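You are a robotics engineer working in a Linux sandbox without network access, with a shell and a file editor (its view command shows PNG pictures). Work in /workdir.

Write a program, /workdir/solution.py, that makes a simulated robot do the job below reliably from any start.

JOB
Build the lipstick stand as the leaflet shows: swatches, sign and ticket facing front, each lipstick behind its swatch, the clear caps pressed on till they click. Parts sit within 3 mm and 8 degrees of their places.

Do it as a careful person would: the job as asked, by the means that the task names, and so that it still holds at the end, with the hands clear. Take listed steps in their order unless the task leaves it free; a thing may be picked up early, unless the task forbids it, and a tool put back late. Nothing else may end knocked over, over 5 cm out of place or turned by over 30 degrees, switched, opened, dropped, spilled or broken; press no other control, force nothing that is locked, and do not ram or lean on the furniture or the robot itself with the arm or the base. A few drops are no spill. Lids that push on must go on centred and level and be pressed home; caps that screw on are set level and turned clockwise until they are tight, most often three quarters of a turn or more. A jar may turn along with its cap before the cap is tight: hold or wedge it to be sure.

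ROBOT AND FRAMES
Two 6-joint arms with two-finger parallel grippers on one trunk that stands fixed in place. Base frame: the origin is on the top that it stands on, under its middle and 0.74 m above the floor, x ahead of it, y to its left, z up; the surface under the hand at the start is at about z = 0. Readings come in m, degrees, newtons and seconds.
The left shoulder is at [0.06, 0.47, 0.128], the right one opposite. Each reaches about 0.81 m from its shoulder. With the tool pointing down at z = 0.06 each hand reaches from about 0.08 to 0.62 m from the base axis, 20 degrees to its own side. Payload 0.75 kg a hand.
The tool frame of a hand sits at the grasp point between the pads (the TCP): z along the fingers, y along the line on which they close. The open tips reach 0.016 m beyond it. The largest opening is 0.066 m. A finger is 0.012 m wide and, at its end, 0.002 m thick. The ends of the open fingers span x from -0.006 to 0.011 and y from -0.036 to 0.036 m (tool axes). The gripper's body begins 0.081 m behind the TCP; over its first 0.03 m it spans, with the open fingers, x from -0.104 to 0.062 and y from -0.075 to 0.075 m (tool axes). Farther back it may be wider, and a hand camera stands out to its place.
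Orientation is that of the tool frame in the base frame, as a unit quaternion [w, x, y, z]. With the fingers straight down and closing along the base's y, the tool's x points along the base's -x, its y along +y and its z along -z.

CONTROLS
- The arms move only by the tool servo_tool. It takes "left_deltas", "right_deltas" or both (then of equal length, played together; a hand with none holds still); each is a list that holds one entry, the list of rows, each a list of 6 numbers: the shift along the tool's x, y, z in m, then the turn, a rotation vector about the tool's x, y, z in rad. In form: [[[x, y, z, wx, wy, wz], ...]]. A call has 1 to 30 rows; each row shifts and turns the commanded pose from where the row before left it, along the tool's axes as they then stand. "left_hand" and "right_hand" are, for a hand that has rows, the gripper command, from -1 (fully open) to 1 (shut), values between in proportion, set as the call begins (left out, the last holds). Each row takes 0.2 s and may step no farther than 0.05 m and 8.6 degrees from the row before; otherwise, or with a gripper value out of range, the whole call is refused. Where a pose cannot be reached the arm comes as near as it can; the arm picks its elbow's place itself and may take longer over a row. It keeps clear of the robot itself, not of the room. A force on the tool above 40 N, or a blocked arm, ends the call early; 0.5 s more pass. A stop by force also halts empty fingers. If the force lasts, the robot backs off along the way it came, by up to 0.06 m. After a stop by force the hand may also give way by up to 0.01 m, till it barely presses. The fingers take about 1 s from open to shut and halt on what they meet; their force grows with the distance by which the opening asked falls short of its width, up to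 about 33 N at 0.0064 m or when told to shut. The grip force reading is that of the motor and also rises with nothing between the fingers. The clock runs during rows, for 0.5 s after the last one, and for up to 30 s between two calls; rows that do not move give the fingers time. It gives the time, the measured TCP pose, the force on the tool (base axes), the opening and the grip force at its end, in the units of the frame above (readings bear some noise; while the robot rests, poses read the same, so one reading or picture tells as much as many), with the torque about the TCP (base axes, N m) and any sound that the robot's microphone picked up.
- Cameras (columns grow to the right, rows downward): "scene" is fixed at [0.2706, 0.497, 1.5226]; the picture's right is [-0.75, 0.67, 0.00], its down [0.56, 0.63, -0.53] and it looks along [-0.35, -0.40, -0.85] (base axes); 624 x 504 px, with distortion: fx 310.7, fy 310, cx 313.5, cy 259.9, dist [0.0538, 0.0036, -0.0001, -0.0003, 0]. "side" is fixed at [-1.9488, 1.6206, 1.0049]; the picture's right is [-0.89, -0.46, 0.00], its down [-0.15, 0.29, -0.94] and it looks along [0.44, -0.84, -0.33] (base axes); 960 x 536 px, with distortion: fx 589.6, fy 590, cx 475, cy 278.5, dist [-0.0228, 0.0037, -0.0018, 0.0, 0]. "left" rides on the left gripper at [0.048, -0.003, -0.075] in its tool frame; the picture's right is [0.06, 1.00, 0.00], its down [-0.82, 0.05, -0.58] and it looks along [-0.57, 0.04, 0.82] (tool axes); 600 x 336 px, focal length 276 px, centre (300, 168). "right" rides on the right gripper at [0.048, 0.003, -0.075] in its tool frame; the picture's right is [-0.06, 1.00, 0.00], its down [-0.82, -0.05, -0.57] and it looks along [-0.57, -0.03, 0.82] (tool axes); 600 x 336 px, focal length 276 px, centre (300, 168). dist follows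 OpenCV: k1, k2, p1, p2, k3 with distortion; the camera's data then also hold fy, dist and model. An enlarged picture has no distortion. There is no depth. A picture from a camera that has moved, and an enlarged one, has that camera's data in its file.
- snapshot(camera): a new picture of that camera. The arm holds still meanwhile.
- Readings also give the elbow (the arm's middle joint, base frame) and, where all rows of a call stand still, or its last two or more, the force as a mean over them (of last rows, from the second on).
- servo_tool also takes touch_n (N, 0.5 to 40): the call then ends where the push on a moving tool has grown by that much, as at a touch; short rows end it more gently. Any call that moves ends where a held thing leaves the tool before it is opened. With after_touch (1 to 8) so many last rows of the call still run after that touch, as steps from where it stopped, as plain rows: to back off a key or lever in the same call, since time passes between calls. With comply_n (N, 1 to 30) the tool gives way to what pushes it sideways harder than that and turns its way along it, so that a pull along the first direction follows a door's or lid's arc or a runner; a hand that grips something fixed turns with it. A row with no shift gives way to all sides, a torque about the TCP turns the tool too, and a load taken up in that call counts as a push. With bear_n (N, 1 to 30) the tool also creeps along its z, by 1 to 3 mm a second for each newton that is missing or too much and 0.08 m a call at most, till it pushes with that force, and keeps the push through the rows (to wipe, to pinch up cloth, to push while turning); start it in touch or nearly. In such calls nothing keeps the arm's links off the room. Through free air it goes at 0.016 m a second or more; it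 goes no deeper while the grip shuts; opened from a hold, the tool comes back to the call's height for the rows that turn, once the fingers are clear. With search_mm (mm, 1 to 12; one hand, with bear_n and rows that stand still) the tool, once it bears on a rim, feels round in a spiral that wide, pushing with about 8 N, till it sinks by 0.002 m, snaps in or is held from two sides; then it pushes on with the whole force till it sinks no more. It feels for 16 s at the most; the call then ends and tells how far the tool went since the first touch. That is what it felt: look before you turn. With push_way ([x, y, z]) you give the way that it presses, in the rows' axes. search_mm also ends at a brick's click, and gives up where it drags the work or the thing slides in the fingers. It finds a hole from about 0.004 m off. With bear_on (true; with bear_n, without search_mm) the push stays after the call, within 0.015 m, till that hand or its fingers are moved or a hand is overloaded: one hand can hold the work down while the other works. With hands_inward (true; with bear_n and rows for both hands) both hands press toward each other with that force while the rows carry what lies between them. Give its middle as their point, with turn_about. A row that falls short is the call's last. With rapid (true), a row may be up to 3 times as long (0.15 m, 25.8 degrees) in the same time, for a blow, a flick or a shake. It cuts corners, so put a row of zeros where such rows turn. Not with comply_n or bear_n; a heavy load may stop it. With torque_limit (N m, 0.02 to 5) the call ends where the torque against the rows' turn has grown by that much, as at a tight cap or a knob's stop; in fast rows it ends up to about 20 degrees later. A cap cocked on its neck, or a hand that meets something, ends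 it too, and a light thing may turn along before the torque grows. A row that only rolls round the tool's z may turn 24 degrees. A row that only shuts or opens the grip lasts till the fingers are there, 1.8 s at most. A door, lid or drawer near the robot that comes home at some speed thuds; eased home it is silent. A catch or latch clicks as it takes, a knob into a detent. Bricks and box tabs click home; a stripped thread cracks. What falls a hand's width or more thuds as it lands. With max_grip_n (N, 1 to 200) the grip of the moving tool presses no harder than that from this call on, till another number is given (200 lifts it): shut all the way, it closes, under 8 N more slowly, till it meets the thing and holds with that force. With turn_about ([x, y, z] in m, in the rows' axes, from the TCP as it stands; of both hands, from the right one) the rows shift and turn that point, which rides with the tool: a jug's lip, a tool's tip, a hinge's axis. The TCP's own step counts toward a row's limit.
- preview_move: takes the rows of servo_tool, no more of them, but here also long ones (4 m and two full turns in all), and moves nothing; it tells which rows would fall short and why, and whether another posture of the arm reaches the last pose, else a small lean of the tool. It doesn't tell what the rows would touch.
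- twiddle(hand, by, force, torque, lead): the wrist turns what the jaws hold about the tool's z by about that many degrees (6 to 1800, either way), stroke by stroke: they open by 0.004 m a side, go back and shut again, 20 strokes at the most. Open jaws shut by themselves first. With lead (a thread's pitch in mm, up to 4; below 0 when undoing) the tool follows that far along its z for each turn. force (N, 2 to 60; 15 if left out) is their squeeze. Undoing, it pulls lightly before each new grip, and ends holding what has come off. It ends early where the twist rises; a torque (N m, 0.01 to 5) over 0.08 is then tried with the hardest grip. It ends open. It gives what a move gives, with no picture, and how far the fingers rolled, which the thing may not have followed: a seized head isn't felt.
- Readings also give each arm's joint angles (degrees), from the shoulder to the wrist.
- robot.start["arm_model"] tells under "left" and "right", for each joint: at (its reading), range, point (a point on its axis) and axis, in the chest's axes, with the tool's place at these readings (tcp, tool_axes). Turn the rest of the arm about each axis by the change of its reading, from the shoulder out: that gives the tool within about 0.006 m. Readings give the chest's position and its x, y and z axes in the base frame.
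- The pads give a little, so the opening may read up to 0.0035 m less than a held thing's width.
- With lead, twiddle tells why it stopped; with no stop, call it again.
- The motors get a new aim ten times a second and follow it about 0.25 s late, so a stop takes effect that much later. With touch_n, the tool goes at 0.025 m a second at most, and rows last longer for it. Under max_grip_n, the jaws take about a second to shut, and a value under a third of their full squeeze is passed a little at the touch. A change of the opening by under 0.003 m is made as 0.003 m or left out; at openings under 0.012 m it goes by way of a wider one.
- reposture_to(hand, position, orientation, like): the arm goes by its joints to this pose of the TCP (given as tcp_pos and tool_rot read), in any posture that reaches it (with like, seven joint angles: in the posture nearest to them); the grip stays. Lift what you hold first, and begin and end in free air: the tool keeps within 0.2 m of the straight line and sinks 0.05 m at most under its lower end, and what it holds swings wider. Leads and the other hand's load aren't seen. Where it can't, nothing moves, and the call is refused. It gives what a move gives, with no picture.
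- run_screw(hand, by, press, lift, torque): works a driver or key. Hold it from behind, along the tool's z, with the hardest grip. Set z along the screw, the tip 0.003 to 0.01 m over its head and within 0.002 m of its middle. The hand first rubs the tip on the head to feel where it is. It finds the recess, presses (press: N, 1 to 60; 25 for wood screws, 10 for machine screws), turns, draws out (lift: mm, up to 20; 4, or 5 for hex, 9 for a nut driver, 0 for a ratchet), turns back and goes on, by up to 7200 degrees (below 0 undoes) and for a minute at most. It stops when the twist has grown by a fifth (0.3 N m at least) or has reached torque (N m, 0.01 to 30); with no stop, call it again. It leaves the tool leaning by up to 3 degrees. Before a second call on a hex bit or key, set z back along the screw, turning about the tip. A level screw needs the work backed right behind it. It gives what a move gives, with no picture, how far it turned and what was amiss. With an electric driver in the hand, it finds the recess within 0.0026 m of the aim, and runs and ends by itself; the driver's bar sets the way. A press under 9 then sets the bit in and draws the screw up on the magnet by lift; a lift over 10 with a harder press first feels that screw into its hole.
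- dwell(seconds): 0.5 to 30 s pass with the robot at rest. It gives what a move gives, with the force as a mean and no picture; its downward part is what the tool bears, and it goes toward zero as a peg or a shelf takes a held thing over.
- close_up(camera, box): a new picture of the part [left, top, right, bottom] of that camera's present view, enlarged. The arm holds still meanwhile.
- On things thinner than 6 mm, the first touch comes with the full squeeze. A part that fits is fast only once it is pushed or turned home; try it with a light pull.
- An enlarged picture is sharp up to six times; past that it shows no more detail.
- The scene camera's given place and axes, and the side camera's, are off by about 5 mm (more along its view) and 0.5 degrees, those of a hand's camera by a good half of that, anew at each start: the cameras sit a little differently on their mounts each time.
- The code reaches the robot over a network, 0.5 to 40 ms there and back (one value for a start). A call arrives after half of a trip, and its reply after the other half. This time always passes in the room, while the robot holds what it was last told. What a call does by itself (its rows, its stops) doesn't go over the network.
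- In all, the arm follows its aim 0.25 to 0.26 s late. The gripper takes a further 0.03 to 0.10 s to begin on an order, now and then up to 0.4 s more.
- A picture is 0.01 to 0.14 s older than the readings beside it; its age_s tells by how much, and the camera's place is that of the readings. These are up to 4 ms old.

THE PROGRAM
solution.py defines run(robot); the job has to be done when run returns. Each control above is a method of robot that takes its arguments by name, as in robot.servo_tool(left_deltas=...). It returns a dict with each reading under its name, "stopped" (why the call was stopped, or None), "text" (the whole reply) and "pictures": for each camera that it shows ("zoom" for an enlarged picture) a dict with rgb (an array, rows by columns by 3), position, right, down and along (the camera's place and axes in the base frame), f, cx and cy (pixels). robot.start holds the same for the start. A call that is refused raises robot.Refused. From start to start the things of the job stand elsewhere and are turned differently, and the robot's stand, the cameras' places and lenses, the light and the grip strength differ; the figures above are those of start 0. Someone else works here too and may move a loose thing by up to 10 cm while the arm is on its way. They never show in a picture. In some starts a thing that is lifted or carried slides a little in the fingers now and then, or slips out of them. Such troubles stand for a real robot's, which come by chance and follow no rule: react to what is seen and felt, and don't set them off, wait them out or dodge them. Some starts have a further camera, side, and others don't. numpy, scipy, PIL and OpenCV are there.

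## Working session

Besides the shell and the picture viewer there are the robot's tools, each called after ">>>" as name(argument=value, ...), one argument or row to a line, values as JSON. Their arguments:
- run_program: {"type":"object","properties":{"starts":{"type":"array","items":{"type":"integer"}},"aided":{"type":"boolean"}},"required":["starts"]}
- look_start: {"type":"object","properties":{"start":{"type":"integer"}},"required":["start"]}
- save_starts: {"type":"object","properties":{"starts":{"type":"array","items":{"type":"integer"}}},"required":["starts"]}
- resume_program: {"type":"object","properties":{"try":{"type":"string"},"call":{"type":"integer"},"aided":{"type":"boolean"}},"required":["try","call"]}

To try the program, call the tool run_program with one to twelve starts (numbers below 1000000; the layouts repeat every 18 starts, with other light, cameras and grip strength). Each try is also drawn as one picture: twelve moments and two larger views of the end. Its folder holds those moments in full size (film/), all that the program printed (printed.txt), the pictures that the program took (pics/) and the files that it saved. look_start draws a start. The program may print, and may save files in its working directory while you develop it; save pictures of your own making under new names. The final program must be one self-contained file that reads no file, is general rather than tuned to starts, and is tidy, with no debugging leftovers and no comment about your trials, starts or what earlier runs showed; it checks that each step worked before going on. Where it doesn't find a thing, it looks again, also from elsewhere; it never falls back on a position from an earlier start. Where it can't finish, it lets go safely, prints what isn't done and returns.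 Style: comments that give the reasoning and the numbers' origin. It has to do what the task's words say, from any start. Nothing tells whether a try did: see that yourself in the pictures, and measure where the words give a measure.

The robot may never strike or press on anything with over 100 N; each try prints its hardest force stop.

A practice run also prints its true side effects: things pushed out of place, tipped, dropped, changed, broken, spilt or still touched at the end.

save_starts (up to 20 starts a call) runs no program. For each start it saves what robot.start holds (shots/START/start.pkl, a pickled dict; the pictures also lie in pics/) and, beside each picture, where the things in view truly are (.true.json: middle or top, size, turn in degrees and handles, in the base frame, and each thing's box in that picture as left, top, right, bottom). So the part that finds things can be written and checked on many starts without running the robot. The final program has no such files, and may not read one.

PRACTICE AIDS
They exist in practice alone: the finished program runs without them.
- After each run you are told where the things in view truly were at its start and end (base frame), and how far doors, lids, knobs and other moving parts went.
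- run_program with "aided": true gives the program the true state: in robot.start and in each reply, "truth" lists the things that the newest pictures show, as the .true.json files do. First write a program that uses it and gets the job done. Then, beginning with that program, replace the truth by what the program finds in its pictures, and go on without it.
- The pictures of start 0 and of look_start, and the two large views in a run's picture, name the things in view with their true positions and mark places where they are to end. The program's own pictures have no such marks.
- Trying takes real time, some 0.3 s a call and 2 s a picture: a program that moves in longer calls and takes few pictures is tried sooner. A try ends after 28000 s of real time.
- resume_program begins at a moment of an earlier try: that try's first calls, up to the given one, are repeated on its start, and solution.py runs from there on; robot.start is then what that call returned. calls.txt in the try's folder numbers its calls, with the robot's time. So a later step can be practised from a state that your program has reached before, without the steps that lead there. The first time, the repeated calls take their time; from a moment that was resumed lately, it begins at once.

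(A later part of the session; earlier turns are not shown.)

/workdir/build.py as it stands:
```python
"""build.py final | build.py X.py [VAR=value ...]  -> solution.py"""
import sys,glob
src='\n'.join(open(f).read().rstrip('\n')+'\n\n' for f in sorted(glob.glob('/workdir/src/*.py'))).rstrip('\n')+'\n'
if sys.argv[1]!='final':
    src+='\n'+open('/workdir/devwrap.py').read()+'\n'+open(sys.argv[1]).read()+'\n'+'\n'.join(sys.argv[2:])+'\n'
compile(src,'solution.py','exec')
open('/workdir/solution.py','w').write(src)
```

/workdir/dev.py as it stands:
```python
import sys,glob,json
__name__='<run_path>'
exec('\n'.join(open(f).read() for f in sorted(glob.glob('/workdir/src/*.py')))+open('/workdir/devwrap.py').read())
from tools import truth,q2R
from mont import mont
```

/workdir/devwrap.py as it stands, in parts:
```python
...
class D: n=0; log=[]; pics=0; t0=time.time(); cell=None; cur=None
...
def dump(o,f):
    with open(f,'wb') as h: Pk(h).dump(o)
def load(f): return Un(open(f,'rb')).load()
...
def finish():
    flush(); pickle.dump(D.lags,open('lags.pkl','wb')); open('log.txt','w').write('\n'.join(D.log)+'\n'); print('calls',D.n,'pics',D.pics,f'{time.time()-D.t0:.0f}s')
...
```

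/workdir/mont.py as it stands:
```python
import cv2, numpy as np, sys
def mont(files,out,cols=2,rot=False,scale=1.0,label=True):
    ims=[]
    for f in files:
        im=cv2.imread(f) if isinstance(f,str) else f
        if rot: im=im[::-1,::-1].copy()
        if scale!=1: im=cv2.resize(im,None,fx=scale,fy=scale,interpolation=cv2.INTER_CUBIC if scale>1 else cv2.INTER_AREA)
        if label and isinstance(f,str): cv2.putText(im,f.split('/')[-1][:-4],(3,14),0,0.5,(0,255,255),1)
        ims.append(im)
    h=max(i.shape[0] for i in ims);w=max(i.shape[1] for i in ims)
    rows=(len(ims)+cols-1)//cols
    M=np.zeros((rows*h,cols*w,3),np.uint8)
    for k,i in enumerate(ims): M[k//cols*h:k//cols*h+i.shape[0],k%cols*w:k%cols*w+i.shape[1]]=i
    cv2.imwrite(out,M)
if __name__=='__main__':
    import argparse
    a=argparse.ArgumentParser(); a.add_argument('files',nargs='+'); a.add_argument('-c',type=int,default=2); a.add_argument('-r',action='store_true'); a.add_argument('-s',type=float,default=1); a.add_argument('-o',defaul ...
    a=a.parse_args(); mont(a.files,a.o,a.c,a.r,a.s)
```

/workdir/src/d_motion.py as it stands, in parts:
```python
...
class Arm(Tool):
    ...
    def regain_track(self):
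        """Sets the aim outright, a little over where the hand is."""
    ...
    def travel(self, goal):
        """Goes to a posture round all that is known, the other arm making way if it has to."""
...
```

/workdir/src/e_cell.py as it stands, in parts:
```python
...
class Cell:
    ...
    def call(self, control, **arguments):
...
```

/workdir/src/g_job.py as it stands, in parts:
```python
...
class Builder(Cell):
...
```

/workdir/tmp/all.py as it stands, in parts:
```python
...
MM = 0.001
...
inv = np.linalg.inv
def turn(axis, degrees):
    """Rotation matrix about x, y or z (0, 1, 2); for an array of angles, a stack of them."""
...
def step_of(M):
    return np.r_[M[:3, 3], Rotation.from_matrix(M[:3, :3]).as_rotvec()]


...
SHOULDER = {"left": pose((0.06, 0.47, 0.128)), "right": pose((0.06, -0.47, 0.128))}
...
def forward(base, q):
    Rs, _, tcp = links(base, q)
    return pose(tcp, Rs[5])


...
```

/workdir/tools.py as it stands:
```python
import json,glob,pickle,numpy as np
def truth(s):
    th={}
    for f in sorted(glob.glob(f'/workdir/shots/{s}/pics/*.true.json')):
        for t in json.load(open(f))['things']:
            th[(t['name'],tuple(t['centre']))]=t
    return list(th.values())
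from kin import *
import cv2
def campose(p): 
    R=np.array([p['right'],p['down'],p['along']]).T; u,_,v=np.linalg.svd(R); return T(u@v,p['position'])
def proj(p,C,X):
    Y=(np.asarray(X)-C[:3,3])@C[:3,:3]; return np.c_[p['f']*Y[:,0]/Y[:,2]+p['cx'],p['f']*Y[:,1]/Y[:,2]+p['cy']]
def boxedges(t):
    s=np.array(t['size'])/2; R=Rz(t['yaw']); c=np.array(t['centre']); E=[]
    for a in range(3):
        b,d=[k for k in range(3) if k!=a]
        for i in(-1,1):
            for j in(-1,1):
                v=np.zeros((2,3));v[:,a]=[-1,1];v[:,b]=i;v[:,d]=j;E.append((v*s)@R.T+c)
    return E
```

View /workdir/start0/pics/000_scene.png

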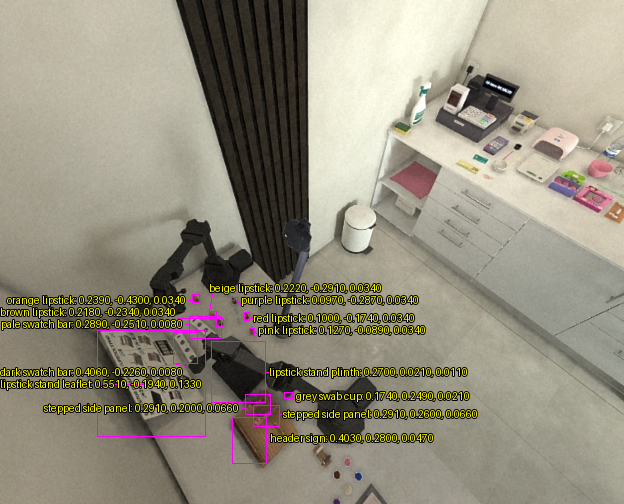

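```bash
cd /workdir && cat > a4.py <<'E'
from dev import *
o=pickle.load(open(sorted(glob.glob('runs/*/out.pkl'))[-1],'rb'))
B=SHOULDER['right']
for tag in('kick','ring'):
    E=[]
    for e in o:
        if e[0]!=tag: continue
        A=forward(B,e[2]);Q=forward(B,e[4]); E.append(np.r_[(Q[:3,3]-A[:3,3])*1000, np.degrees(step_of(Q@inv(A))[3:])])
    E=np.array(E); R=turn(2,25); E[:,:3]=E[:,:3]@R; E[:,3:]=E[:,3:]@R
    print(tag,E.mean(0),E.std(0))
# single rows: how does the measured pose answer small changes of the aim
for e in o[:12]: print(e[2]-e[1],'|',e[4]-e[3],'|',e[2]-e[4],e[6])
E
python3 a4.py; ls runs; cat runs/012_start0/log.txt | cut -c1-190 | head -120
```

```text
kick [-0.45  2.5  -4.27  0.27  0.65 -0.07] [0.83 0.68 0.97 0.14 0.1  0.13]
ring [-0.14  0.61 -9.16  0.03  1.33  0.06] [0.66 0.65 1.05 0.06 0.15 0.07]
[ 0.19  2.1  -1.04  2.26 -0.47 -0.26] | [ 0.02  2.25 -1.32  2.06 -0.37 -0.6 ] | [ 0.01 -0.26 -0.72 -0.09 -0.47  0.28] [-7.5, -3.9, -2.4]
[ 0.38 -1.15  0.79 -1.16  1.05 -0.12] | [ 0.42 -0.05  0.29 -1.19  0.4   0.15] | [-0.02 -1.36 -0.22 -0.06  0.18  0.01] [7.3, 3.8, 1.9]
[-0.22  1.17 -0.38 -0.14 -1.   -0.16] | [-0.14  0.12 -0.06 -0.02 -0.19 -0.01] | [-0.1  -0.31 -0.54 -0.18 -0.63 -0.15] [-4.7, -2.9, -0.9]
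[-0.64 -2.33  1.76 -0.88  0.57  2.32] | [-0.48 -0.93  1.38 -1.09 -0.11  2.23] | [-0.25 -1.71 -0.16  0.03  0.05 -0.05] [9.8, 4.1, 3.4]
[ 0.83  1.4   0.05 -0.51 -0.78  0.92] | [ 0.54 -0.03  0.59 -0.49 -0.8   0.67] | [ 0.04 -0.28 -0.7   0.02  0.07  0.2 ] [-2.1, -0.5, -0.8]
[-0.05 -1.98  0.74  0.66  0.27  0.49] | [-0.   -0.54  0.15  0.61  0.22  0.41] | [-0.01 -1.72 -0.1   0.06  0.12  0.28] [9.5, 5.6, 2.8]
[-1.13  0.93 -0.4  -1.98  0.57  1.  ] | [-1.28  0.03 -0.12 -1.48  0.55  0.83] | [ 0.15 -0.82 -0.38 -0.44  0.15  0.45] [5.3, 2.5, 2.8]
[ 0.06 -0.92  0.98  0.61 -0.1  -0.24] | [ 0.18 -0.1   0.86 -0.19 -0.06  0.28] | [ 0.03 -1.65 -0.26  0.36  0.1  -0.07] [9.7, 3.4, 2.7]
[-0.37  1.7   0.37  0.44 -0.75  0.36] | [-0.24 -0.11  0.81  0.83 -0.74  0.28] | [-0.1   0.16 -0.7  -0.03  0.09  0.  ] [0.2, 0.1, 3.4]
[-0.54 -3.8   2.1   1.71  1.67 -0.53] | [-0.51 -2.26  1.68  1.4   1.54 -0.25] | [-0.13 -1.37 -0.28  0.28  0.22 -0.29] [9.4, 4.4, 1.7]
[ 0.01 -0.94  0.05  0.15  0.47 -0.58] | [-0.03 -0.64  0.03  0.28  0.83 -0.75] | [-0.08 -1.67 -0.26  0.15 -0.15 -0.12] [4.8, 2.7, -1.1]
[-0.1   1.45  0.44  0.79 -0.76 -0.23] | [-0.04 -0.05  0.88  0.76 -0.86 -0.33] | [-0.15 -0.17 -0.7   0.18 -0.05 -0.02] [-0.6, -0.1, 0.9]
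002_start1
003_start0
004_start0
005_start0
005_start1
006_start0
007_start2
008_start2
009_start2
010_start0
011_start0
012_start0
013_start0
014_start0
[4] follow_chain left 48 dq [ 0.05 -1.23  0.32  0.1  -0.23 -0.05] mm [-3.1  0.8  3.5] F [7.0, -1.5, 4.3] w=66.0
[5] follow_chain right 16 dq [-0.03 -1.03  0.32  0.17 -0.1   0.  ] mm [-3.4  0.2  3.2] F [6.1, 0.5, 4.7] w=66.0
[6] grip left 24.0 -> 23.6 0.0
[7]   fit fingers True 0.99 n=88 z=1.4
[8]   fit fingers True 1.00 n=88 z=0.6
[9] grip left 66.0 -> 65.7 0.1
[10]   fit fingers True 0.97 n=88 z=0.9
[11] follow_chain left 26 dq [-0.14  1.03 -0.14  0.22  0.14  0.08] mm [ 0.49 -1.31 -5.54] F [0.1, 0.5, 4.0] w=65.7
[12]   fit lipstick stand plinth True 0.94 n=510 z=1.4
[12]   fit stepped side panel0 True 1.00 n=74 z=1.2
[12]   fit pale swatch bar True 0.93 n=374 z=0.9
[12]   fit dark swatch bar True 0.90 n=374 z=1.3
[12]   fit header sign True 0.92 n=12 z=1.6
[12]   fit beige lipstick True 0.93 n=43 z=0.4
[12]   fit orange lipstick True 0.99 n=67 z=1.3
[12]   fit brown lipstick True 0.92 n=85 z=2.0
[14] follow_chain left 38 dq [ 0.16 -0.1   0.06 -0.23 -0.08 -0.17] mm [0.66 0.18 0.46] F [-3.5, 12.7, -4.3] w=65.7
[15]   fit lipstick stand plinth True 0.99 n=359 z=1.1
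[15]   fit stepped side panel1 True 0.88 n=89 z=2.7
[15]   fit stepped side panel0 True 1.00 n=87 z=1.8
[15]   fit pale swatch bar True 0.78 n=144 z=1.4
[15]   fit grey swab cup True 0.76 n=50 z=2.1
[15]   fit price ticket True 0.92 n=64 z=0.6
[17] follow_chain left 29 dq [ 0.06  1.19  0.16 -0.1  -0.24  0.09] mm [  0.6   -0.25 -10.95] F [11.5, -9.6, 1.3] w=65.7
[18]   fit lipstick stand plinth True 0.97 n=413 z=1.5
[18]   fit pale swatch bar True 0.84 n=374 z=1.7
[18]   fit dark swatch bar True 0.77 n=62 z=0.6
[18]   fit beige lipstick True 1.00 n=42 z=1.3
[18]   fit pink lipstick True 1.00 n=85 z=1.4
[18]   fit orange lipstick True 1.00 n=69 z=0.2
[18]   fit red lipstick True 1.00 n=85 z=1.2
[18]   fit brown lipstick True 0.88 n=25 z=1.1
[18] left [-0.01 -0.57 -0.24  0.13  0.96 -5.53] [ 1.91 -0.72  0.34  0.26  0.46 -0.  ] [-1.06 -0.59 -5.41  0.14 -0.07  0.07] [[-0.12 -1.3  -0.91  0.04  0.34 -0.08]
 [ 0.15  0.6   0.52  0.17  0.22  0.16]]
[20] follow_chain left 34 dq [-0.19 -0.93 -0.45  0.2   0.41 -0.21] mm [-2.59  0.06  6.17] F [5.6, -0.5, 3.1] w=65.7
[21] grip right 24.0 -> 24.5 0.1
[22]   fit fingers True 0.99 n=88 z=1.6
[23]   fit fingers True 0.99 n=88 z=0.3
[24] grip right 66.0 -> 65.7 0.0
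[25]   fit fingers True 0.94 n=88 z=1.1
[27] follow_chain right 33 dq [-0.04  1.02 -0.62  0.09  0.51  0.12] mm [ 0.93  1.87 -5.08] F [-3.6, -8.9, -5.6] w=65.7
[28]   fit lipstick stand plinth True 0.87 n=413 z=1.5
[28]   fit stepped side panel1 True 0.98 n=176 z=1.9
[28]   fit stepped side panel0 True 0.94 n=225 z=2.2
[28]   fit header sign True 0.98 n=52 z=0.8
[28]   fit grey swab cup True 0.96 n=106 z=1.9
[28]   fit price ticket True 0.93 n=55 z=0.7
[30] follow_chain right 31 dq [-0.1   0.22 -0.37 -0.2   0.55 -0.27] mm [0.31 0.25 0.05] F [5.4, 5.6, 0.0] w=65.7
[31]   fit lipstick stand plinth True 0.78 n=418 z=1.5
[31]   fit stepped side panel1 True 0.97 n=142 z=2.0
[31]   fit stepped side panel0 True 0.90 n=225 z=1.8
[31]   fit header sign True 0.60 n=40 z=0.5
[31]   fit white swab cup True 0.76 n=68 z=1.5
[31]   fit grey swab cup True 0.93 n=106 z=0.9
[31]   fit pink lipstick True 0.83 n=53 z=1.3
[32] follow_chain right 25 dq [ 0.22 -0.29  0.13 -0.04 -0.36  0.46] mm [-1.63  0.52  1.62] F [0.4, -6.1, -3.1] w=65.7
[33]   fit lipstick stand plinth True 0.99 n=489 z=1.3
[33]   fit stepped side panel1 True 1.00 n=22 z=0.9
[33]   fit stepped side panel0 True 0.90 n=60 z=0.9
[33]   fit pale swatch bar True 0.68 n=211 z=1.6
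[33]   fit header sign True 1.00 n=16 z=1.4
[33]   fit grey swab cup True 0.93 n=106 z=1.1
[33]   fit brown lipstick True 1.00 n=25 z=2.1
[33] right [ 0.19  0.44 -0.78 -0.58 -0.06  7.31] [-2.63 -0.15 -0.49  0.01 -0.04  0.02] [ 0.07 -1.77  6.84 -0.23 -0.23  0.1 ] [[-0.02 -0.63 -0.26 -0.1  -0.37 -0.14]
 [ 0.15  0.52  0.44  0.19  0.26  0.09]]
[35] follow_chain right 37 dq [ 0.14 -0.31  0.08 -0.21 -0.3   0.09] mm [-0.03 -0.06  1.05] F [-0.6, 0.3, -3.3] w=65.7
[35] STEP 0 stepped side panel1
[35] choose stepped side panel1 left toolz [ 0.5   0.   -0.87] toolx [-0.87  0.   -0.5 ] w=26 spin 0 t=0.2
[36] grip left 44.0 -> 43.7 0.0
[37] follow_chain left 15 dq [-0.    0.53 -0.21  0.33  0.21 -0.29] mm [ 0.72  0.57 -2.24] F [0.7, 0.3, 3.8] w=43.7
[38]   track left f=601 stepped side panel1 True 0.79 n=151 z=2.3 [-1.13 -0.72  0.35 -0.37  0.08  0.31]
[39] slide left 5 dq [ 0.2  -0.25  0.02 -0.07  0.21  0.47] mm [-0.25  0.87  1.35] F [0.7, -0.4, 3.8] w=43.7
[40] slide left 3 dq [ 0.09  0.21 -0.08 -0.24  0.08  0.09] mm [ 0.41 -0.31 -0.44] F [0.4, 0.6, 4.5] w=43.7
[41]   track left f=434 stepped side panel1 True 0.88 n=154 z=2.4 [-0.63 -0.01  0.92 -0.03 -0.    0.02]
[42] slide left 1 dq [-0.06  0.05  0.05  0.01 -0.23  0.02] mm [ 0.35 -0.23 -0.53] F [0.1, 0.5, 2.0] w=43.7
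[43] grip left 0.0 -> 24.8 32.9
[44] slide left 5 dq [ 0.14  0.25 -0.14 -0.07  0.09  0.42] mm [ 0.9   0.22 -0.6 ] F [1.8, -0.6, -5.7] w=24.8
[44] route left True t=3.4 [44.49 19.99 37.24 41.94]
[46] follow_chain left 38 dq [ 0.17  0.4  -0.11 -0.12  0.29 -0.03] mm [ 0.96  0.77 -3.76] F [0.7, 0.7, 1.8] w=24.8
[47] slide left 1 dq [-0.06  0.16 -0.39 -0.18  0.31  0.37] mm [-0.82 -1.06  0.67] F [5.2, -7.3, 1.9] w=24.8
[48]   track left f=276 lipstick stand plinth False 0.00 n=0 z=0.0 [ 0.  0.  0. -0.  0.  0.]
[48]   track left f=276 stepped side panel1 True 0.95 n=133 z=1.1 [-1.31 -0.81  0.6  -0.78  0.84 -0.01]
[48] best_views 59 doubt 1.44 t=0.5
[49] follow_chain right 30 dq [-0.23  0.19  0.47  0.47 -0.29 -0.43] mm [-0.36 -1.54 -3.78] F [0.5, 0.7, 3.3] w=65.7
[50]   track right f=525 lipstick stand plinth True 0.91 n=247 z=0.9 [ 0.31  0.49  0.14 -0.02  0.01 -0.03]
[50]   track right f=525 stepped side panel1 True 0.98 n=180 z=2.2 [-0.44  0.43 -0.03  0.36 -0.47 -0.04]
[50] best_views 65 doubt 0.41 t=0.6
[51] follow_chain right 24 dq [ 0.09  0.09 -0.28 -0.24  0.22 -0.02] mm [0.33 0.69 1.18] F [-0.3, -6.3, -1.7] w=65.7
[52]   track right f=533 lipstick stand plinth True 0.74 n=144 z=1.5 [ 0.13 -0.75 -0.13  0.02 -0.04  0.1 ]
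[52]   track right f=533 stepped side panel1 True 0.97 n=192 z=1.2 [-0.11  0.1  -0.13  0.04 -0.26 -0.03]
[52] best_views 61 doubt 0.28 t=0.6
[53] follow_chain right 23 dq [ 0.09  0.15  0.17 -0.03 -0.17 -0.07] mm [-0.64  0.19 -2.08] F [-0.9, -10.0, -2.1] w=65.7
[54]   track right f=544 lipstick stand plinth True 0.93 n=108 z=1.6 [-0.95  0.08  0.02  0.06  0.16  0.05]
[54]   track right f=544 stepped side panel1 True 0.97 n=152 z=1.6 [ 0.49  0.3  -0.11  0.09 -0.11 -0.11]
[54] best_views 67 doubt 0.22 t=0.6
[54] route right False t=2.9 [ 22.48  34.42 110.39 116.29]
[54] route right True t=9.8 [ 22.48  44.87 110.39  87.01]
[57] follow_chain right 65 dq [-0.08  0.52 -0.34 -0.69  0.1   0.37] mm [ 1.68 -1.76 -3.95] F [9.0, 4.3, -1.1] w=65.7
[58]   track right f=460 lipstick stand plinth True 0.69 n=323 z=1.1 [ 0.41  0.23 -0.36 -0.08  0.05 -0.05]
[58]   track right f=460 stepped side panel1 True 0.96 n=207 z=1.4 [-0.14  0.15 -0.05  0.06 -0.09  0.07]
[59] slide left 1 dq [-0.06  0.05  0.04  0.13  0.05  0.04] mm [-0.41  0.11 -0.93] F [5.5, -7.5, 0.8] w=24.8
[60] settle left 1 dq [ 0.02  0.09  0.01 -0.16 -0.62 -0.02] mm [ 1.08 -1.64  0.06] F [3.7, -5.0, -0.5] w=24.8
[61] settle left 1 dq [ 0.12  0.03 -0.01 -0.26 -0.17  0.14] mm [ 0.87 -0.24  0.18] F [-1.7, 2.9, -4.1] w=24.8
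[62] settle left 1 dq [ 0.09  0.    0.07  0.15 -0.26  0.06] mm [ 1.59  0.26 -0.23] F [2.4, -2.4, -2.2] w=24.8
[63] settle left 1 dq [-0.08  0.09 -0.2   0.08  0.19 -0.16] mm [-0.51 -0.42  0.1 ] F [-2.1, 4.0, -5.2] w=24.8
[64] slide left 1 dq [-0.05 -0.03  0.52 -0.24 -0.5   0.39] mm [-1.04 -0.23 -2.3 ] F [6.6, -10.4, 1.7] w=24.8
[65] settle left 1 dq [-0.04 -0.04  0.2   0.08 -0.24 -0.29] mm [-0.11 -0.03 -0.67] F [-5.7, 9.7, -3.1] w=24.8
[66] settle left 1 dq [ 0.01  0.07 -0.45 -0.04  0.53 -0.28] mm [-0.21 -0.1   1.55] F [-5.5, 8.7, -2.0] w=24.8
[67] settle left 1 dq [-0.03  0.03  0.02  0.01  0.06  0.03] mm [-0.4   0.06 -0.54] F [5.8, -9.4, 0.9] w=24.8
[68] settle left 1 dq [-0.03  0.03  0.03  0.    0.04  0.03] mm [-0.4   0.06 -0.63] F [3.7, -4.8, 0.1] w=24.8
[69] settle left 1 dq [ 0.04  0.02 -0.    0.07 -0.39 -0.04] mm [ 1.3  -0.65  0.35] F [2.0, -3.6, -1.6] w=24.8
[70] slide left 3 dq [ 0.29 -0.07 -0.35 -0.26 -0.34 -0.73] mm [ 3.46 -0.83  3.83] F [5.2, -5.5, 8.6] w=25.1
[70] seat error stepped side panel1 5.23 14.22 0.8
[71] slide left 2 dq [ 0.1   0.13  0.15  0.13 -0.24  0.93] mm [ 1.41  0.5  -2.13] F [-0.4, 2.0, -3.4] w=25.1
[72]   track left f=329 lipstick stand plinth False 0.00 n=0 z=0.0 [-0. -0. -0. -0. -0. -0.]
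[72]   track left f=329 stepped side panel1 True 0.90 n=134 z=1.4 [-1.62 -0.78  0.32 -0.43  1.12  0.15]
[72] best_views 63 doubt 1.01 t=0.6
[72] route right True t=6.3 [42.16 28.04 83.7  84.57]
[74] follow_chain right 46 dq [-0.08 -0.72  0.16  0.95  0.15 -0.77] mm [-1.42 -1.32  3.05] F [-1.3, -3.2, 0.7] w=65.7
[75]   track right f=480 lipstick stand plinth True 0.82 n=235 z=1.0 [ 0.15 -0.19 -0.07 -0.    0.03 -0.01]
```

```bash
cd /workdir && cat > a4.py <<'E'
from dev import *
o=pickle.load(open(sorted(glob.glob('runs/*/out.pkl'))[-1],'rb'))
B=SHOULDER['right']
for tag in('1','4','kick','ring'):
    oo=[e for e in o if e[0]==tag]
    L=np.array([e[2]-e[4] for e in oo]); dq=np.array([e[4]-e[3] for e in oo]); L0=np.array([e[1]-e[3] for e in oo]); dA=np.array([e[2]-e[1] for e in oo])
    print(tag,'corr of lags'); print(np.corrcoef(L.T))
    if tag in '14':
      for j in range(6):
        X=np.c_[np.ones(len(L)),np.delete(L,j,1),np.tanh(dq[:,j]/.3),L0[:,j],dA[:,j]]
        c=np.linalg.lstsq(X,L[:,j],rcond=None)[0]; print(j,c,L[:,j].std().round(2),(L[:,j]-X@c).std().round(2))
J=np.array([e[5] for e in o]);Q=np.array([e[4] for e in o])
for j in range(6):
    s=np.sign(np.corrcoef(J[:,j],Q[:,j])[0,1]); d=Q[:,j]-s*J[:,j]; print(j,s,d.mean().round(2),d.std().round(3))
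E
python3 a4.py
```

```text
1 corr of lags
[[ 1.    0.01  0.06 -0.42  0.09  0.44]
 [ 0.01  1.   -0.22  0.12  0.16 -0.06]
 [ 0.06 -0.22  1.   -0.01 -0.11  0.16]
 [-0.42  0.12 -0.01  1.    0.07 -0.27]
 [ 0.09  0.16 -0.11  0.07  1.   -0.07]
 [ 0.44 -0.06  0.16 -0.27 -0.07  1.  ]]
0 [-0.08 -0.02 -0.03 -0.18  0.03  0.18 -0.04  0.33  0.23] 0.16 0.1
1 [-0.69 -0.13 -0.21  0.    0.15  0.05  0.06  0.32  0.39] 0.63 0.28
2 [-0.41 -0.13 -0.05 -0.07 -0.29  0.2  -0.09  0.32  0.32] 0.33 0.2
3 [-0.04 -0.34  0.02  0.03  0.01 -0.06  0.02  0.01  0.13] 0.22 0.14
4 [-0.07  0.01  0.08 -0.12 -0.18 -0.11 -0.12  0.17  0.34] 0.28 0.17
5 [ 0.04  0.58 -0.    0.13 -0.06 -0.03 -0.03  0.14  0.17] 0.26 0.18
4 corr of lags
[[ 1.   -0.09  0.2  -0.41  0.06  0.05]
 [-0.09  1.   -0.42 -0.26  0.24  0.08]
 [ 0.2  -0.42  1.   -0.08 -0.28  0.28]
 [-0.41 -0.26 -0.08  1.    0.13 -0.35]
 [ 0.06  0.24 -0.28  0.13  1.    0.13]
 [ 0.05  0.08  0.28 -0.35  0.13  1.  ]]
0 [-0.18 -0.04  0.04 -0.26  0.    0.05  0.08  0.08  0.11] 0.18 0.08
1 [-0.87 -0.11 -0.2   0.03  0.2   0.12  0.58  0.16  0.06] 0.65 0.22
2 [-0.49 -0.08 -0.16 -0.11 -0.33  0.38 -0.08  0.39  0.21] 0.38 0.19
3 [-0.26 -0.38 -0.07 -0.01  0.16 -0.2   0.07 -0.02  0.04] 0.22 0.11
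4 [ 0.02  0.18  0.02 -0.15  0.2   0.1   0.11  0.11  0.06] 0.25 0.15
5 [-0.05  0.08  0.04  0.14 -0.12  0.2   0.03  0.07  0.12] 0.27 0.14
kick corr of lags
[[ 1.    0.32 -0.28 -0.67  0.23  0.6 ]
 [ 0.32  1.   -0.79 -0.45  0.46  0.22]
 [-0.28 -0.79  1.    0.25 -0.84 -0.06]
 [-0.67 -0.45  0.25  1.   -0.16 -0.29]
 [ 0.23  0.46 -0.84 -0.16  1.    0.04]
 [ 0.6   0.22 -0.06 -0.29  0.04  1.  ]]
ring corr of lags
[[ 1.    0.17  0.14 -0.56 -0.34  0.88]
 [ 0.17  1.   -0.66 -0.17  0.43 -0.04]
 [ 0.14 -0.66  1.   -0.02 -0.79  0.11]
 [-0.56 -0.17 -0.02  1.    0.45 -0.53]
 [-0.34  0.43 -0.79  0.45  1.   -0.29]
 [ 0.88 -0.04  0.11 -0.53 -0.29  1.  ]]
0 1.0 -0.0 0.039
1 1.0 -0.11 0.05
2 nan nan nan
3 -1.0 61.39 2.709
4 1.0 97.3 2.168
5 1.0 -74.79 2.177
numpy/lib/_function_base_impl.py:3065: RuntimeWarning: invalid value encountered in divide
  c /= stddev[:, None]
numpy/lib/_function_base_impl.py:3066: RuntimeWarning: invalid value encountered in divide
  c /= stddev[None, :]
```

```bash
cd /workdir && cat > a4.py <<'E'
from dev import *
o=pickle.load(open(sorted(glob.glob('runs/*/out.pkl'))[-1],'rb'))
B=SHOULDER['right']
for tag in('ring',):
    for e in o:
        if e[0]!=tag: continue
        A=forward(B,e[2]);Q=forward(B,e[4]); J=np.delete(e[5],2)*[1,1,1,-1,1,1]
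        print(np.r_[(Q[:3,3]-A[:3,3])*1000, np.degrees(step_of(Q@inv(A))[3:])], A[:3,3]*1000, e[2]-e[4], e[2]-J)
E
python3 a4.py; grep -n "" runs/014_start0/calls.txt | tail -3 | cut -c1-600; ls runs/014_start0
```

```text
[-0.19  1.86 -8.1  -0.52  1.21 -0.02] [ 482.89 -306.66  284.8 ] [-0.22 -0.8  -0.25 -0.   -0.31 -0.19] [ -0.14  -0.78  -0.15 -21.21  -0.31  -0.14]
[-0.6   1.12 -9.56 -0.48  1.16  0.12] [ 483.1  -305.52  283.86] [-0.13 -0.53 -0.91 -0.07  0.18 -0.05] [ -0.12  -0.65  -0.75 -21.22   0.03  -0.05]
[ 0.25  1.37 -9.76 -0.54  1.02  0.09] [ 483.75 -307.17  280.16] [-0.17 -0.66 -0.8   0.07  0.29 -0.12] [ -0.14  -0.78  -0.61 -21.75   0.16  -0.13]
[-0.66  0.54 -9.66 -0.52  1.4   0.07] [ 484.96 -311.24  276.86] [-0.04 -0.67 -0.7  -0.14 -0.11  0.04] [ -0.03  -0.73  -0.59 -22.72  -0.09   0.06]
[-1.65  0.35 -9.89 -0.54  1.46  0.07] [ 485.65 -312.55  275.79] [-0.07 -0.51 -0.95 -0.14 -0.09 -0.01] [ -0.1   -0.56  -0.93 -23.29  -0.08  -0.  ]
[-0.3   0.35 -8.41 -0.47  1.22 -0.07] [ 484.3  -311.65  277.01] [-0.02 -0.65 -0.52 -0.08 -0.15 -0.07] [ -0.05  -0.7   -0.42 -23.23  -0.17   0.07]
[-0.92 -0.56 -8.75 -0.56  1.25  0.12] [ 484.42 -310.84  271.75] [ 0.05 -0.48 -0.82 -0.08 -0.03  0.17] [  0.08  -0.56  -0.6  -23.34  -0.07   0.35]
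[ -0.2    1.28 -10.13  -0.6    1.3    0.14] [ 483.6  -311.38  271.53] [-0.15 -0.79 -0.65 -0.02  0.01 -0.01] [ -0.17  -0.85  -0.56 -23.26  -0.03   0.01]
[-0.71  1.54 -9.21 -0.38  1.17  0.05] [ 484.51 -310.24  269.01] [-0.15 -0.62 -0.72 -0.14  0.09 -0.15] [ -0.23  -0.78  -0.54 -23.07  -0.07  -0.12]
[ 0.2   0.57 -9.34 -0.58  1.24  0.09] [ 483.9  -307.87  271.14] [-0.04 -0.79 -0.51 -0.03 -0.06  0.06] [ -0.03  -0.91  -0.33 -22.63  -0.23   0.03]
[ -0.56  -0.25 -10.16  -0.56   1.51   0.1 ] [ 485.96 -308.25  273.16] [ 0.08 -0.71 -0.72 -0.19 -0.14  0.19] [  0.09  -0.87  -0.5  -22.38  -0.26   0.17]
[-0.71  0.63 -8.22 -0.47  0.96 -0.05] [ 486.01 -310.23  268.22] [-0.13 -0.47 -0.78  0.05  0.14 -0.21] [ -0.07  -0.57  -0.57 -22.82  -0.05  -0.01]
[ 0.33  0.07 -9.95 -0.6   1.39  0.1 ] [ 485.67 -311.57  271.35] [ 0.05 -0.85 -0.51 -0.08 -0.11  0.17] [  0.05  -0.9   -0.37 -22.52  -0.19   0.24]
[-0.53 -0.19 -8.09 -0.45  1.02  0.14] [ 488.63 -314.51  269.79] [ 0.02 -0.43 -0.8  -0.06  0.14  0.13] [ -0.05  -0.64  -0.55 -23.15  -0.     0.08]
[-0.77 -0.74 -7.2  -0.45  1.05 -0.07] [ 487.97 -314.96  267.1 ] [ 0.05 -0.41 -0.65 -0.03 -0.08 -0.  ] [  0.05  -0.51  -0.52 -22.65  -0.16   0.06]
[-0.75 -0.47 -8.01 -0.47  1.28  0.05] [ 487.25 -316.93  267.81] [ 0.07 -0.56 -0.56 -0.14 -0.21  0.15] [  0.04  -0.62  -0.48 -23.45  -0.25   0.08]
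[-0.73  0.29 -9.47 -0.54  1.02  0.1 ] [ 486.53 -316.89  266.27] [-0.1  -0.44 -1.06  0.07  0.34 -0.07] [ -0.06  -0.64  -0.77 -23.37   0.11   0.14]
[-0.25  0.45 -9.05 -0.53  1.25  0.14] [ 486.35 -316.65  263.95] [-0.03 -0.71 -0.56 -0.08 -0.06  0.11] [ -0.16  -0.88  -0.43 -24.14  -0.18  -0.02]
[ -0.35   1.23 -10.69  -0.64   1.26   0.09] [ 486.35 -318.43  265.29] [-0.19 -0.76 -0.82  0.07  0.15 -0.13] [ -0.15  -0.87  -0.69 -24.08   0.14  -0.01]
[ -1.87   0.45 -11.43  -0.61   1.37   0.08] [ 486.17 -315.65  261.83] [-0.15 -0.47 -1.35 -0.01  0.3  -0.13] [ -0.16  -0.65  -1.08 -23.89   0.09  -0.04]
[  0.46   0.24 -10.15  -0.65   1.32   0.11] [ 484.44 -316.24  262.35] [-0.01 -0.9  -0.52  0.01 -0.03  0.11] [  0.01  -0.96  -0.41 -24.2   -0.     0.18]
[ 0.06 -0.15 -6.83 -0.41  1.07 -0.02] [ 487.84 -317.75  260.93] [ 0.06 -0.65 -0.24 -0.1  -0.23  0.08] [  0.07  -0.76  -0.08 -24.67  -0.26   0.22]
[ 0.52  0.03 -9.5  -0.63  1.21  0.11] [ 489.08 -319.83  266.2 ] [ 0.01 -0.8  -0.54  0.04  0.01  0.12] [ -0.05  -0.9   -0.37 -24.72  -0.12   0.17]
[ 0.18  0.42 -8.84 -0.48  1.1  -0.01] [ 489.32 -319.42  266.24] [-0.03 -0.7  -0.57 -0.01  0.05 -0.06] [  0.01  -0.78  -0.37 -24.24  -0.09   0.05]
[ 0.24  1.83 -8.7  -0.56  1.17 -0.03] [ 489.36 -320.43  268.7 ] [-0.23 -0.9  -0.25  0.07 -0.2  -0.22] [ -0.19  -0.99  -0.21 -24.39  -0.15  -0.14]
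215:215 218.5 s servo_tool
216:216 220.1 s servo_tool
217:217 221.6 s servo_tool
calls.txt
film
film.png
lags.pkl
log.txt
out.pkl
pics
printed.txt
solution.py
```

```bash
cd /workdir && cat > x3.py <<'E'
def run(robot):
    D.robot=robot; c=Builder(robot); c.explored=True
    arm=c.arms[1]; arm.regain_track(); out=[]
    q0=np.array([0,12,70,0,98,0.]); arm.travel(q0)
    def go(tag,rows,**k):
        r=c.call('servo_tool',right_deltas=[[list(map(float,x)) for x in rows]],**k)
        out.append((tag,np.array(rows),r['right_tcp_pos'],r['right_tool_rot'],r['right_joint angles'],r['clock']))
    Z=[0]*6
    def Y(s): return [0,s*MM,0,0,0,0]
    for k in range(4): go('zero',[Z])
    for s,n in((.1,12),(.3,12),(.5,10),(1,10),(2,10),(-2,10),(-5,8)):
        for k in range(n): go(f'y{s}',[Y(s)])
    for k in range(8): go('roll',[[0,0,0,0,0,.02]])
    for k in range(8): go('y2+zero',[Y(2),Z,Z])
    for k in range(8): go('back',[Y(2),Y(-2)])
    for k in range(8): go('y.2x10',[Y(.2)]*10)
    for k in range(8): go('touch',[Y(1)],touch_n=30)
    for k in range(8): go('comply',[Y(-1)],comply_n=30)
    for k in range(8): go('rapid',[Y(-1)],rapid=True)
    r=c.reply; p,qq=r['right_tcp_pos'],r['right_tool_rot']
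    for k in range(8):
        r=c.call('reposture_to',hand='right',position=[p[0],p[1]+.002*k,p[2]],orientation=list(qq),like=r['right_joint angles'])
        out.append(('repost',np.array([Y(2)]),r['right_tcp_pos'],r['right_tool_rot'],r['right_joint angles'],r['clock']))
    pickle.dump(out,open('out.pkl','wb'))
    finish()
E
python3 build.py x3.py
```

```text
(no output)
```

>>> run_program(
  starts=[0],
  aided=true,
)

```text
start 0: the program ran to its end; ended at 128 s after 142 calls; force stops 0; side effects: none; picture: runs/015_start0/film.png
truly, at the start (base frame, m): lipstick stand plinth middle [0.27, 0.021, 0.011], turned -85.0 degrees; stepped side panel middle [0.291, 0.26, 0.066], turned -90.0 degrees; stepped side panel middle [0.291, 0.2, 0.066], turned -90.0 degrees; pale swatch bar middle [0.289, -0.251, 0.008], turned -79.0 degrees; dark swatch bar middle [0.406, -0.226, 0.008], turned -92.0 degrees; header sign middle [0.403, 0.28, 0.047], turned -90.0 degrees; white swab cup middle [0.087, 0.207, 0.021], turned -65.0 degrees; grey swab cup middle [0.174, 0.249, 0.021], turned -62.0 degrees; beige lipstick middle [0.222, -0.291, 0.034], turned -93.0 degrees; pink lipstick middle [0.127, -0.089, 0.034], turned -63.0 degrees; orange lipstick middle [0.239, -0.43, 0.034], turned -120.0 degrees; red lipstick middle [0.1, -0.174, 0.034], turned -66.0 degrees; purple lipstick middle [0.097, -0.287, 0.034], turned -126.0 degrees; brown lipstick middle [0.218, -0.234, 0.034], turned -88.0 degrees; lipstick stand leaflet middle [0.551, -0.194, 0.133], turned -92.0 degrees
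truly, at the end (base frame, m): lipstick stand plinth middle [0.27, 0.021, 0.011], turned -85.0 degrees; stepped side panel middle [0.291, 0.26, 0.066], turned -90.0 degrees; stepped side panel middle [0.291, 0.2, 0.066], turned -90.0 degrees; pale swatch bar middle [0.289, -0.251, 0.008], turned -79.0 degrees; dark swatch bar middle [0.406, -0.226, 0.008], turned -92.0 degrees; header sign middle [0.403, 0.28, 0.047], turned -90.0 degrees; white swab cup middle [0.087, 0.207, 0.021], turned -65.0 degrees; grey swab cup middle [0.174, 0.249, 0.021], turned -62.0 degrees; beige lipstick middle [0.222, -0.291, 0.034], turned -93.0 degrees; pink lipstick middle [0.127, -0.089, 0.034], turned -63.0 degrees; orange lipstick middle [0.239, -0.43, 0.034], turned -120.0 degrees; red lipstick middle [0.1, -0.174, 0.034], turned -66.0 degrees; purple lipstick middle [0.097, -0.287, 0.034], turned -126.0 degrees; brown lipstick middle [0.218, -0.234, 0.034], turned -88.0 degrees; lipstick stand leaflet middle [0.551, -0.194, 0.133], turned -92.0 degrees
calls 142 pics 0 170s
```

```bash
cd /workdir && cat > a4.py <<'E'
from dev import *
o=pickle.load(open(sorted(glob.glob('runs/*/out.pkl'))[-1],'rb'))
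B=SHOULDER['right']
P=np.array([e[2] for e in o])*1000
R=Rotation.from_quat([np.roll(e[3],-1) for e in o])
last=None
for k in range(1,len(o)):
    e=o[k]
    if e[0]!=last: print('\n'+e[0],end=': '); last=e[0]
    d=P[k]-P[k-1]; print('(%.1f %.1f %.1f)'%tuple(d),end=' ')
E
python3 a4.py
```

```text
zero: (0.0 0.0 0.0) (0.0 0.0 0.0) (0.0 0.0 0.0) 
y0.1: (0.0 0.0 0.0) (0.0 0.0 0.0) (0.0 0.0 0.0) (0.0 0.0 0.0) (0.1 0.0 0.0) (0.0 0.0 0.0) (0.0 0.0 0.0) (0.0 0.0 0.0) (0.0 0.0 0.0) (0.8 0.3 -0.6) (0.0 0.0 0.0) (0.0 0.0 0.0) 
y0.3: (-0.1 0.4 0.0) (0.0 0.2 0.0) (0.0 0.0 0.0) (0.0 0.1 0.0) (0.0 0.0 0.0) (0.0 0.0 0.0) (0.1 1.0 0.0) (0.1 0.1 -0.1) (0.0 0.0 0.0) (0.0 0.0 0.0) (0.0 0.0 0.0) (0.0 1.5 0.0) 
y0.5: (0.0 0.0 0.0) (0.0 0.0 0.0) (-0.1 0.6 -0.2) (0.2 0.8 0.2) (-0.1 0.7 -0.1) (-0.1 0.8 0.1) (0.0 0.0 0.0) (0.0 0.6 -0.1) (0.8 0.9 0.1) (0.1 0.7 0.0) 
y1: (-0.1 0.9 -0.1) (0.0 0.8 0.0) (-0.1 1.0 0.0) (-0.1 0.9 -0.1) (0.0 1.3 0.2) (0.0 0.2 0.0) (0.2 1.8 -0.1) (-0.1 1.0 0.4) (0.4 0.9 0.5) (0.0 0.1 0.0) 
y2: (-0.2 2.9 -0.2) (0.2 1.0 -0.1) (-0.1 3.0 -0.5) (-0.2 2.2 0.0) (0.3 1.1 -0.3) (-0.1 1.9 0.2) (-0.4 1.9 -0.1) (0.3 2.3 0.0) (-0.3 2.3 -0.1) (-0.3 2.8 0.1) 
y-2: (0.0 0.0 0.0) (0.2 -1.9 0.0) (0.3 -2.7 0.0) (0.0 -1.1 0.1) (0.2 -2.4 0.1) (0.1 -1.5 -0.2) (0.3 -2.8 0.1) (-0.1 -1.9 -0.2) (0.2 -2.6 -0.1) (0.2 -1.2 0.3) 
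y-5: (0.0 -5.4 -0.2) (0.3 -4.8 0.2) (0.1 -5.3 -0.4) (-0.1 -5.4 -0.6) (0.1 -5.4 0.3) (-0.1 -4.3 -0.1) (-0.3 -4.6 -0.2) (-0.2 -5.5 0.3) 
roll: (0.5 0.0 -0.1) (0.0 0.4 0.0) (0.0 -0.5 0.0) (0.1 -0.4 0.0) (0.0 0.5 0.1) (0.0 -1.0 -0.1) (0.0 0.2 0.1) (-0.1 -0.6 -0.1) 
y2+zero: (-0.1 1.7 0.0) (0.4 2.2 -0.1) (0.0 2.1 0.3) (0.0 2.4 -0.1) (0.2 2.1 -0.1) (0.3 1.8 1.0) (0.4 1.7 -0.5) (0.1 1.9 0.3) 
back: (0.5 1.9 -0.3) (0.0 -0.2 0.6) (0.1 -0.1 0.6) (0.1 0.0 -0.2) (0.0 0.0 0.0) (0.0 0.0 0.0) (0.0 0.0 0.0) (0.0 0.0 0.0) 
y.2x10: (-0.1 0.9 0.0) (0.5 1.9 -1.2) (0.1 1.3 -0.1) (0.6 1.9 0.7) (0.0 2.6 0.6) (0.8 1.4 -0.1) (0.3 2.1 -0.3) (0.0 2.5 0.0) 
touch: (-0.3 0.7 0.1) (0.3 1.1 0.1) (0.5 0.5 -0.3) (-0.1 1.7 -0.2) (0.9 1.6 0.8) (0.1 0.8 -0.2) (-0.2 0.7 -0.1) (0.0 0.6 0.1) 
comply: (0.0 0.2 0.0) (0.0 0.0 0.0) (0.0 -0.4 0.0) (0.0 -0.5 -0.1) (0.1 -0.5 0.0) (0.0 -1.6 0.1) (0.2 -1.3 0.2) (-0.1 -1.1 -0.1) 
rapid: (0.0 -0.4 0.0) (0.1 -0.6 0.2) (-0.6 -1.0 -1.0) (0.3 -0.8 -0.1) (-0.1 -0.7 0.0) (0.1 -2.3 0.0) (0.0 0.0 0.0) (-0.1 -1.3 0.1) 
repost: (0.0 -0.3 -2.3) (0.1 1.1 -0.5) (-0.2 2.3 0.2) (0.2 1.7 -0.8) (-0.1 1.8 0.1) (0.0 2.2 0.0) (-0.1 1.7 -0.3) (0.0 2.1 0.0) 
```

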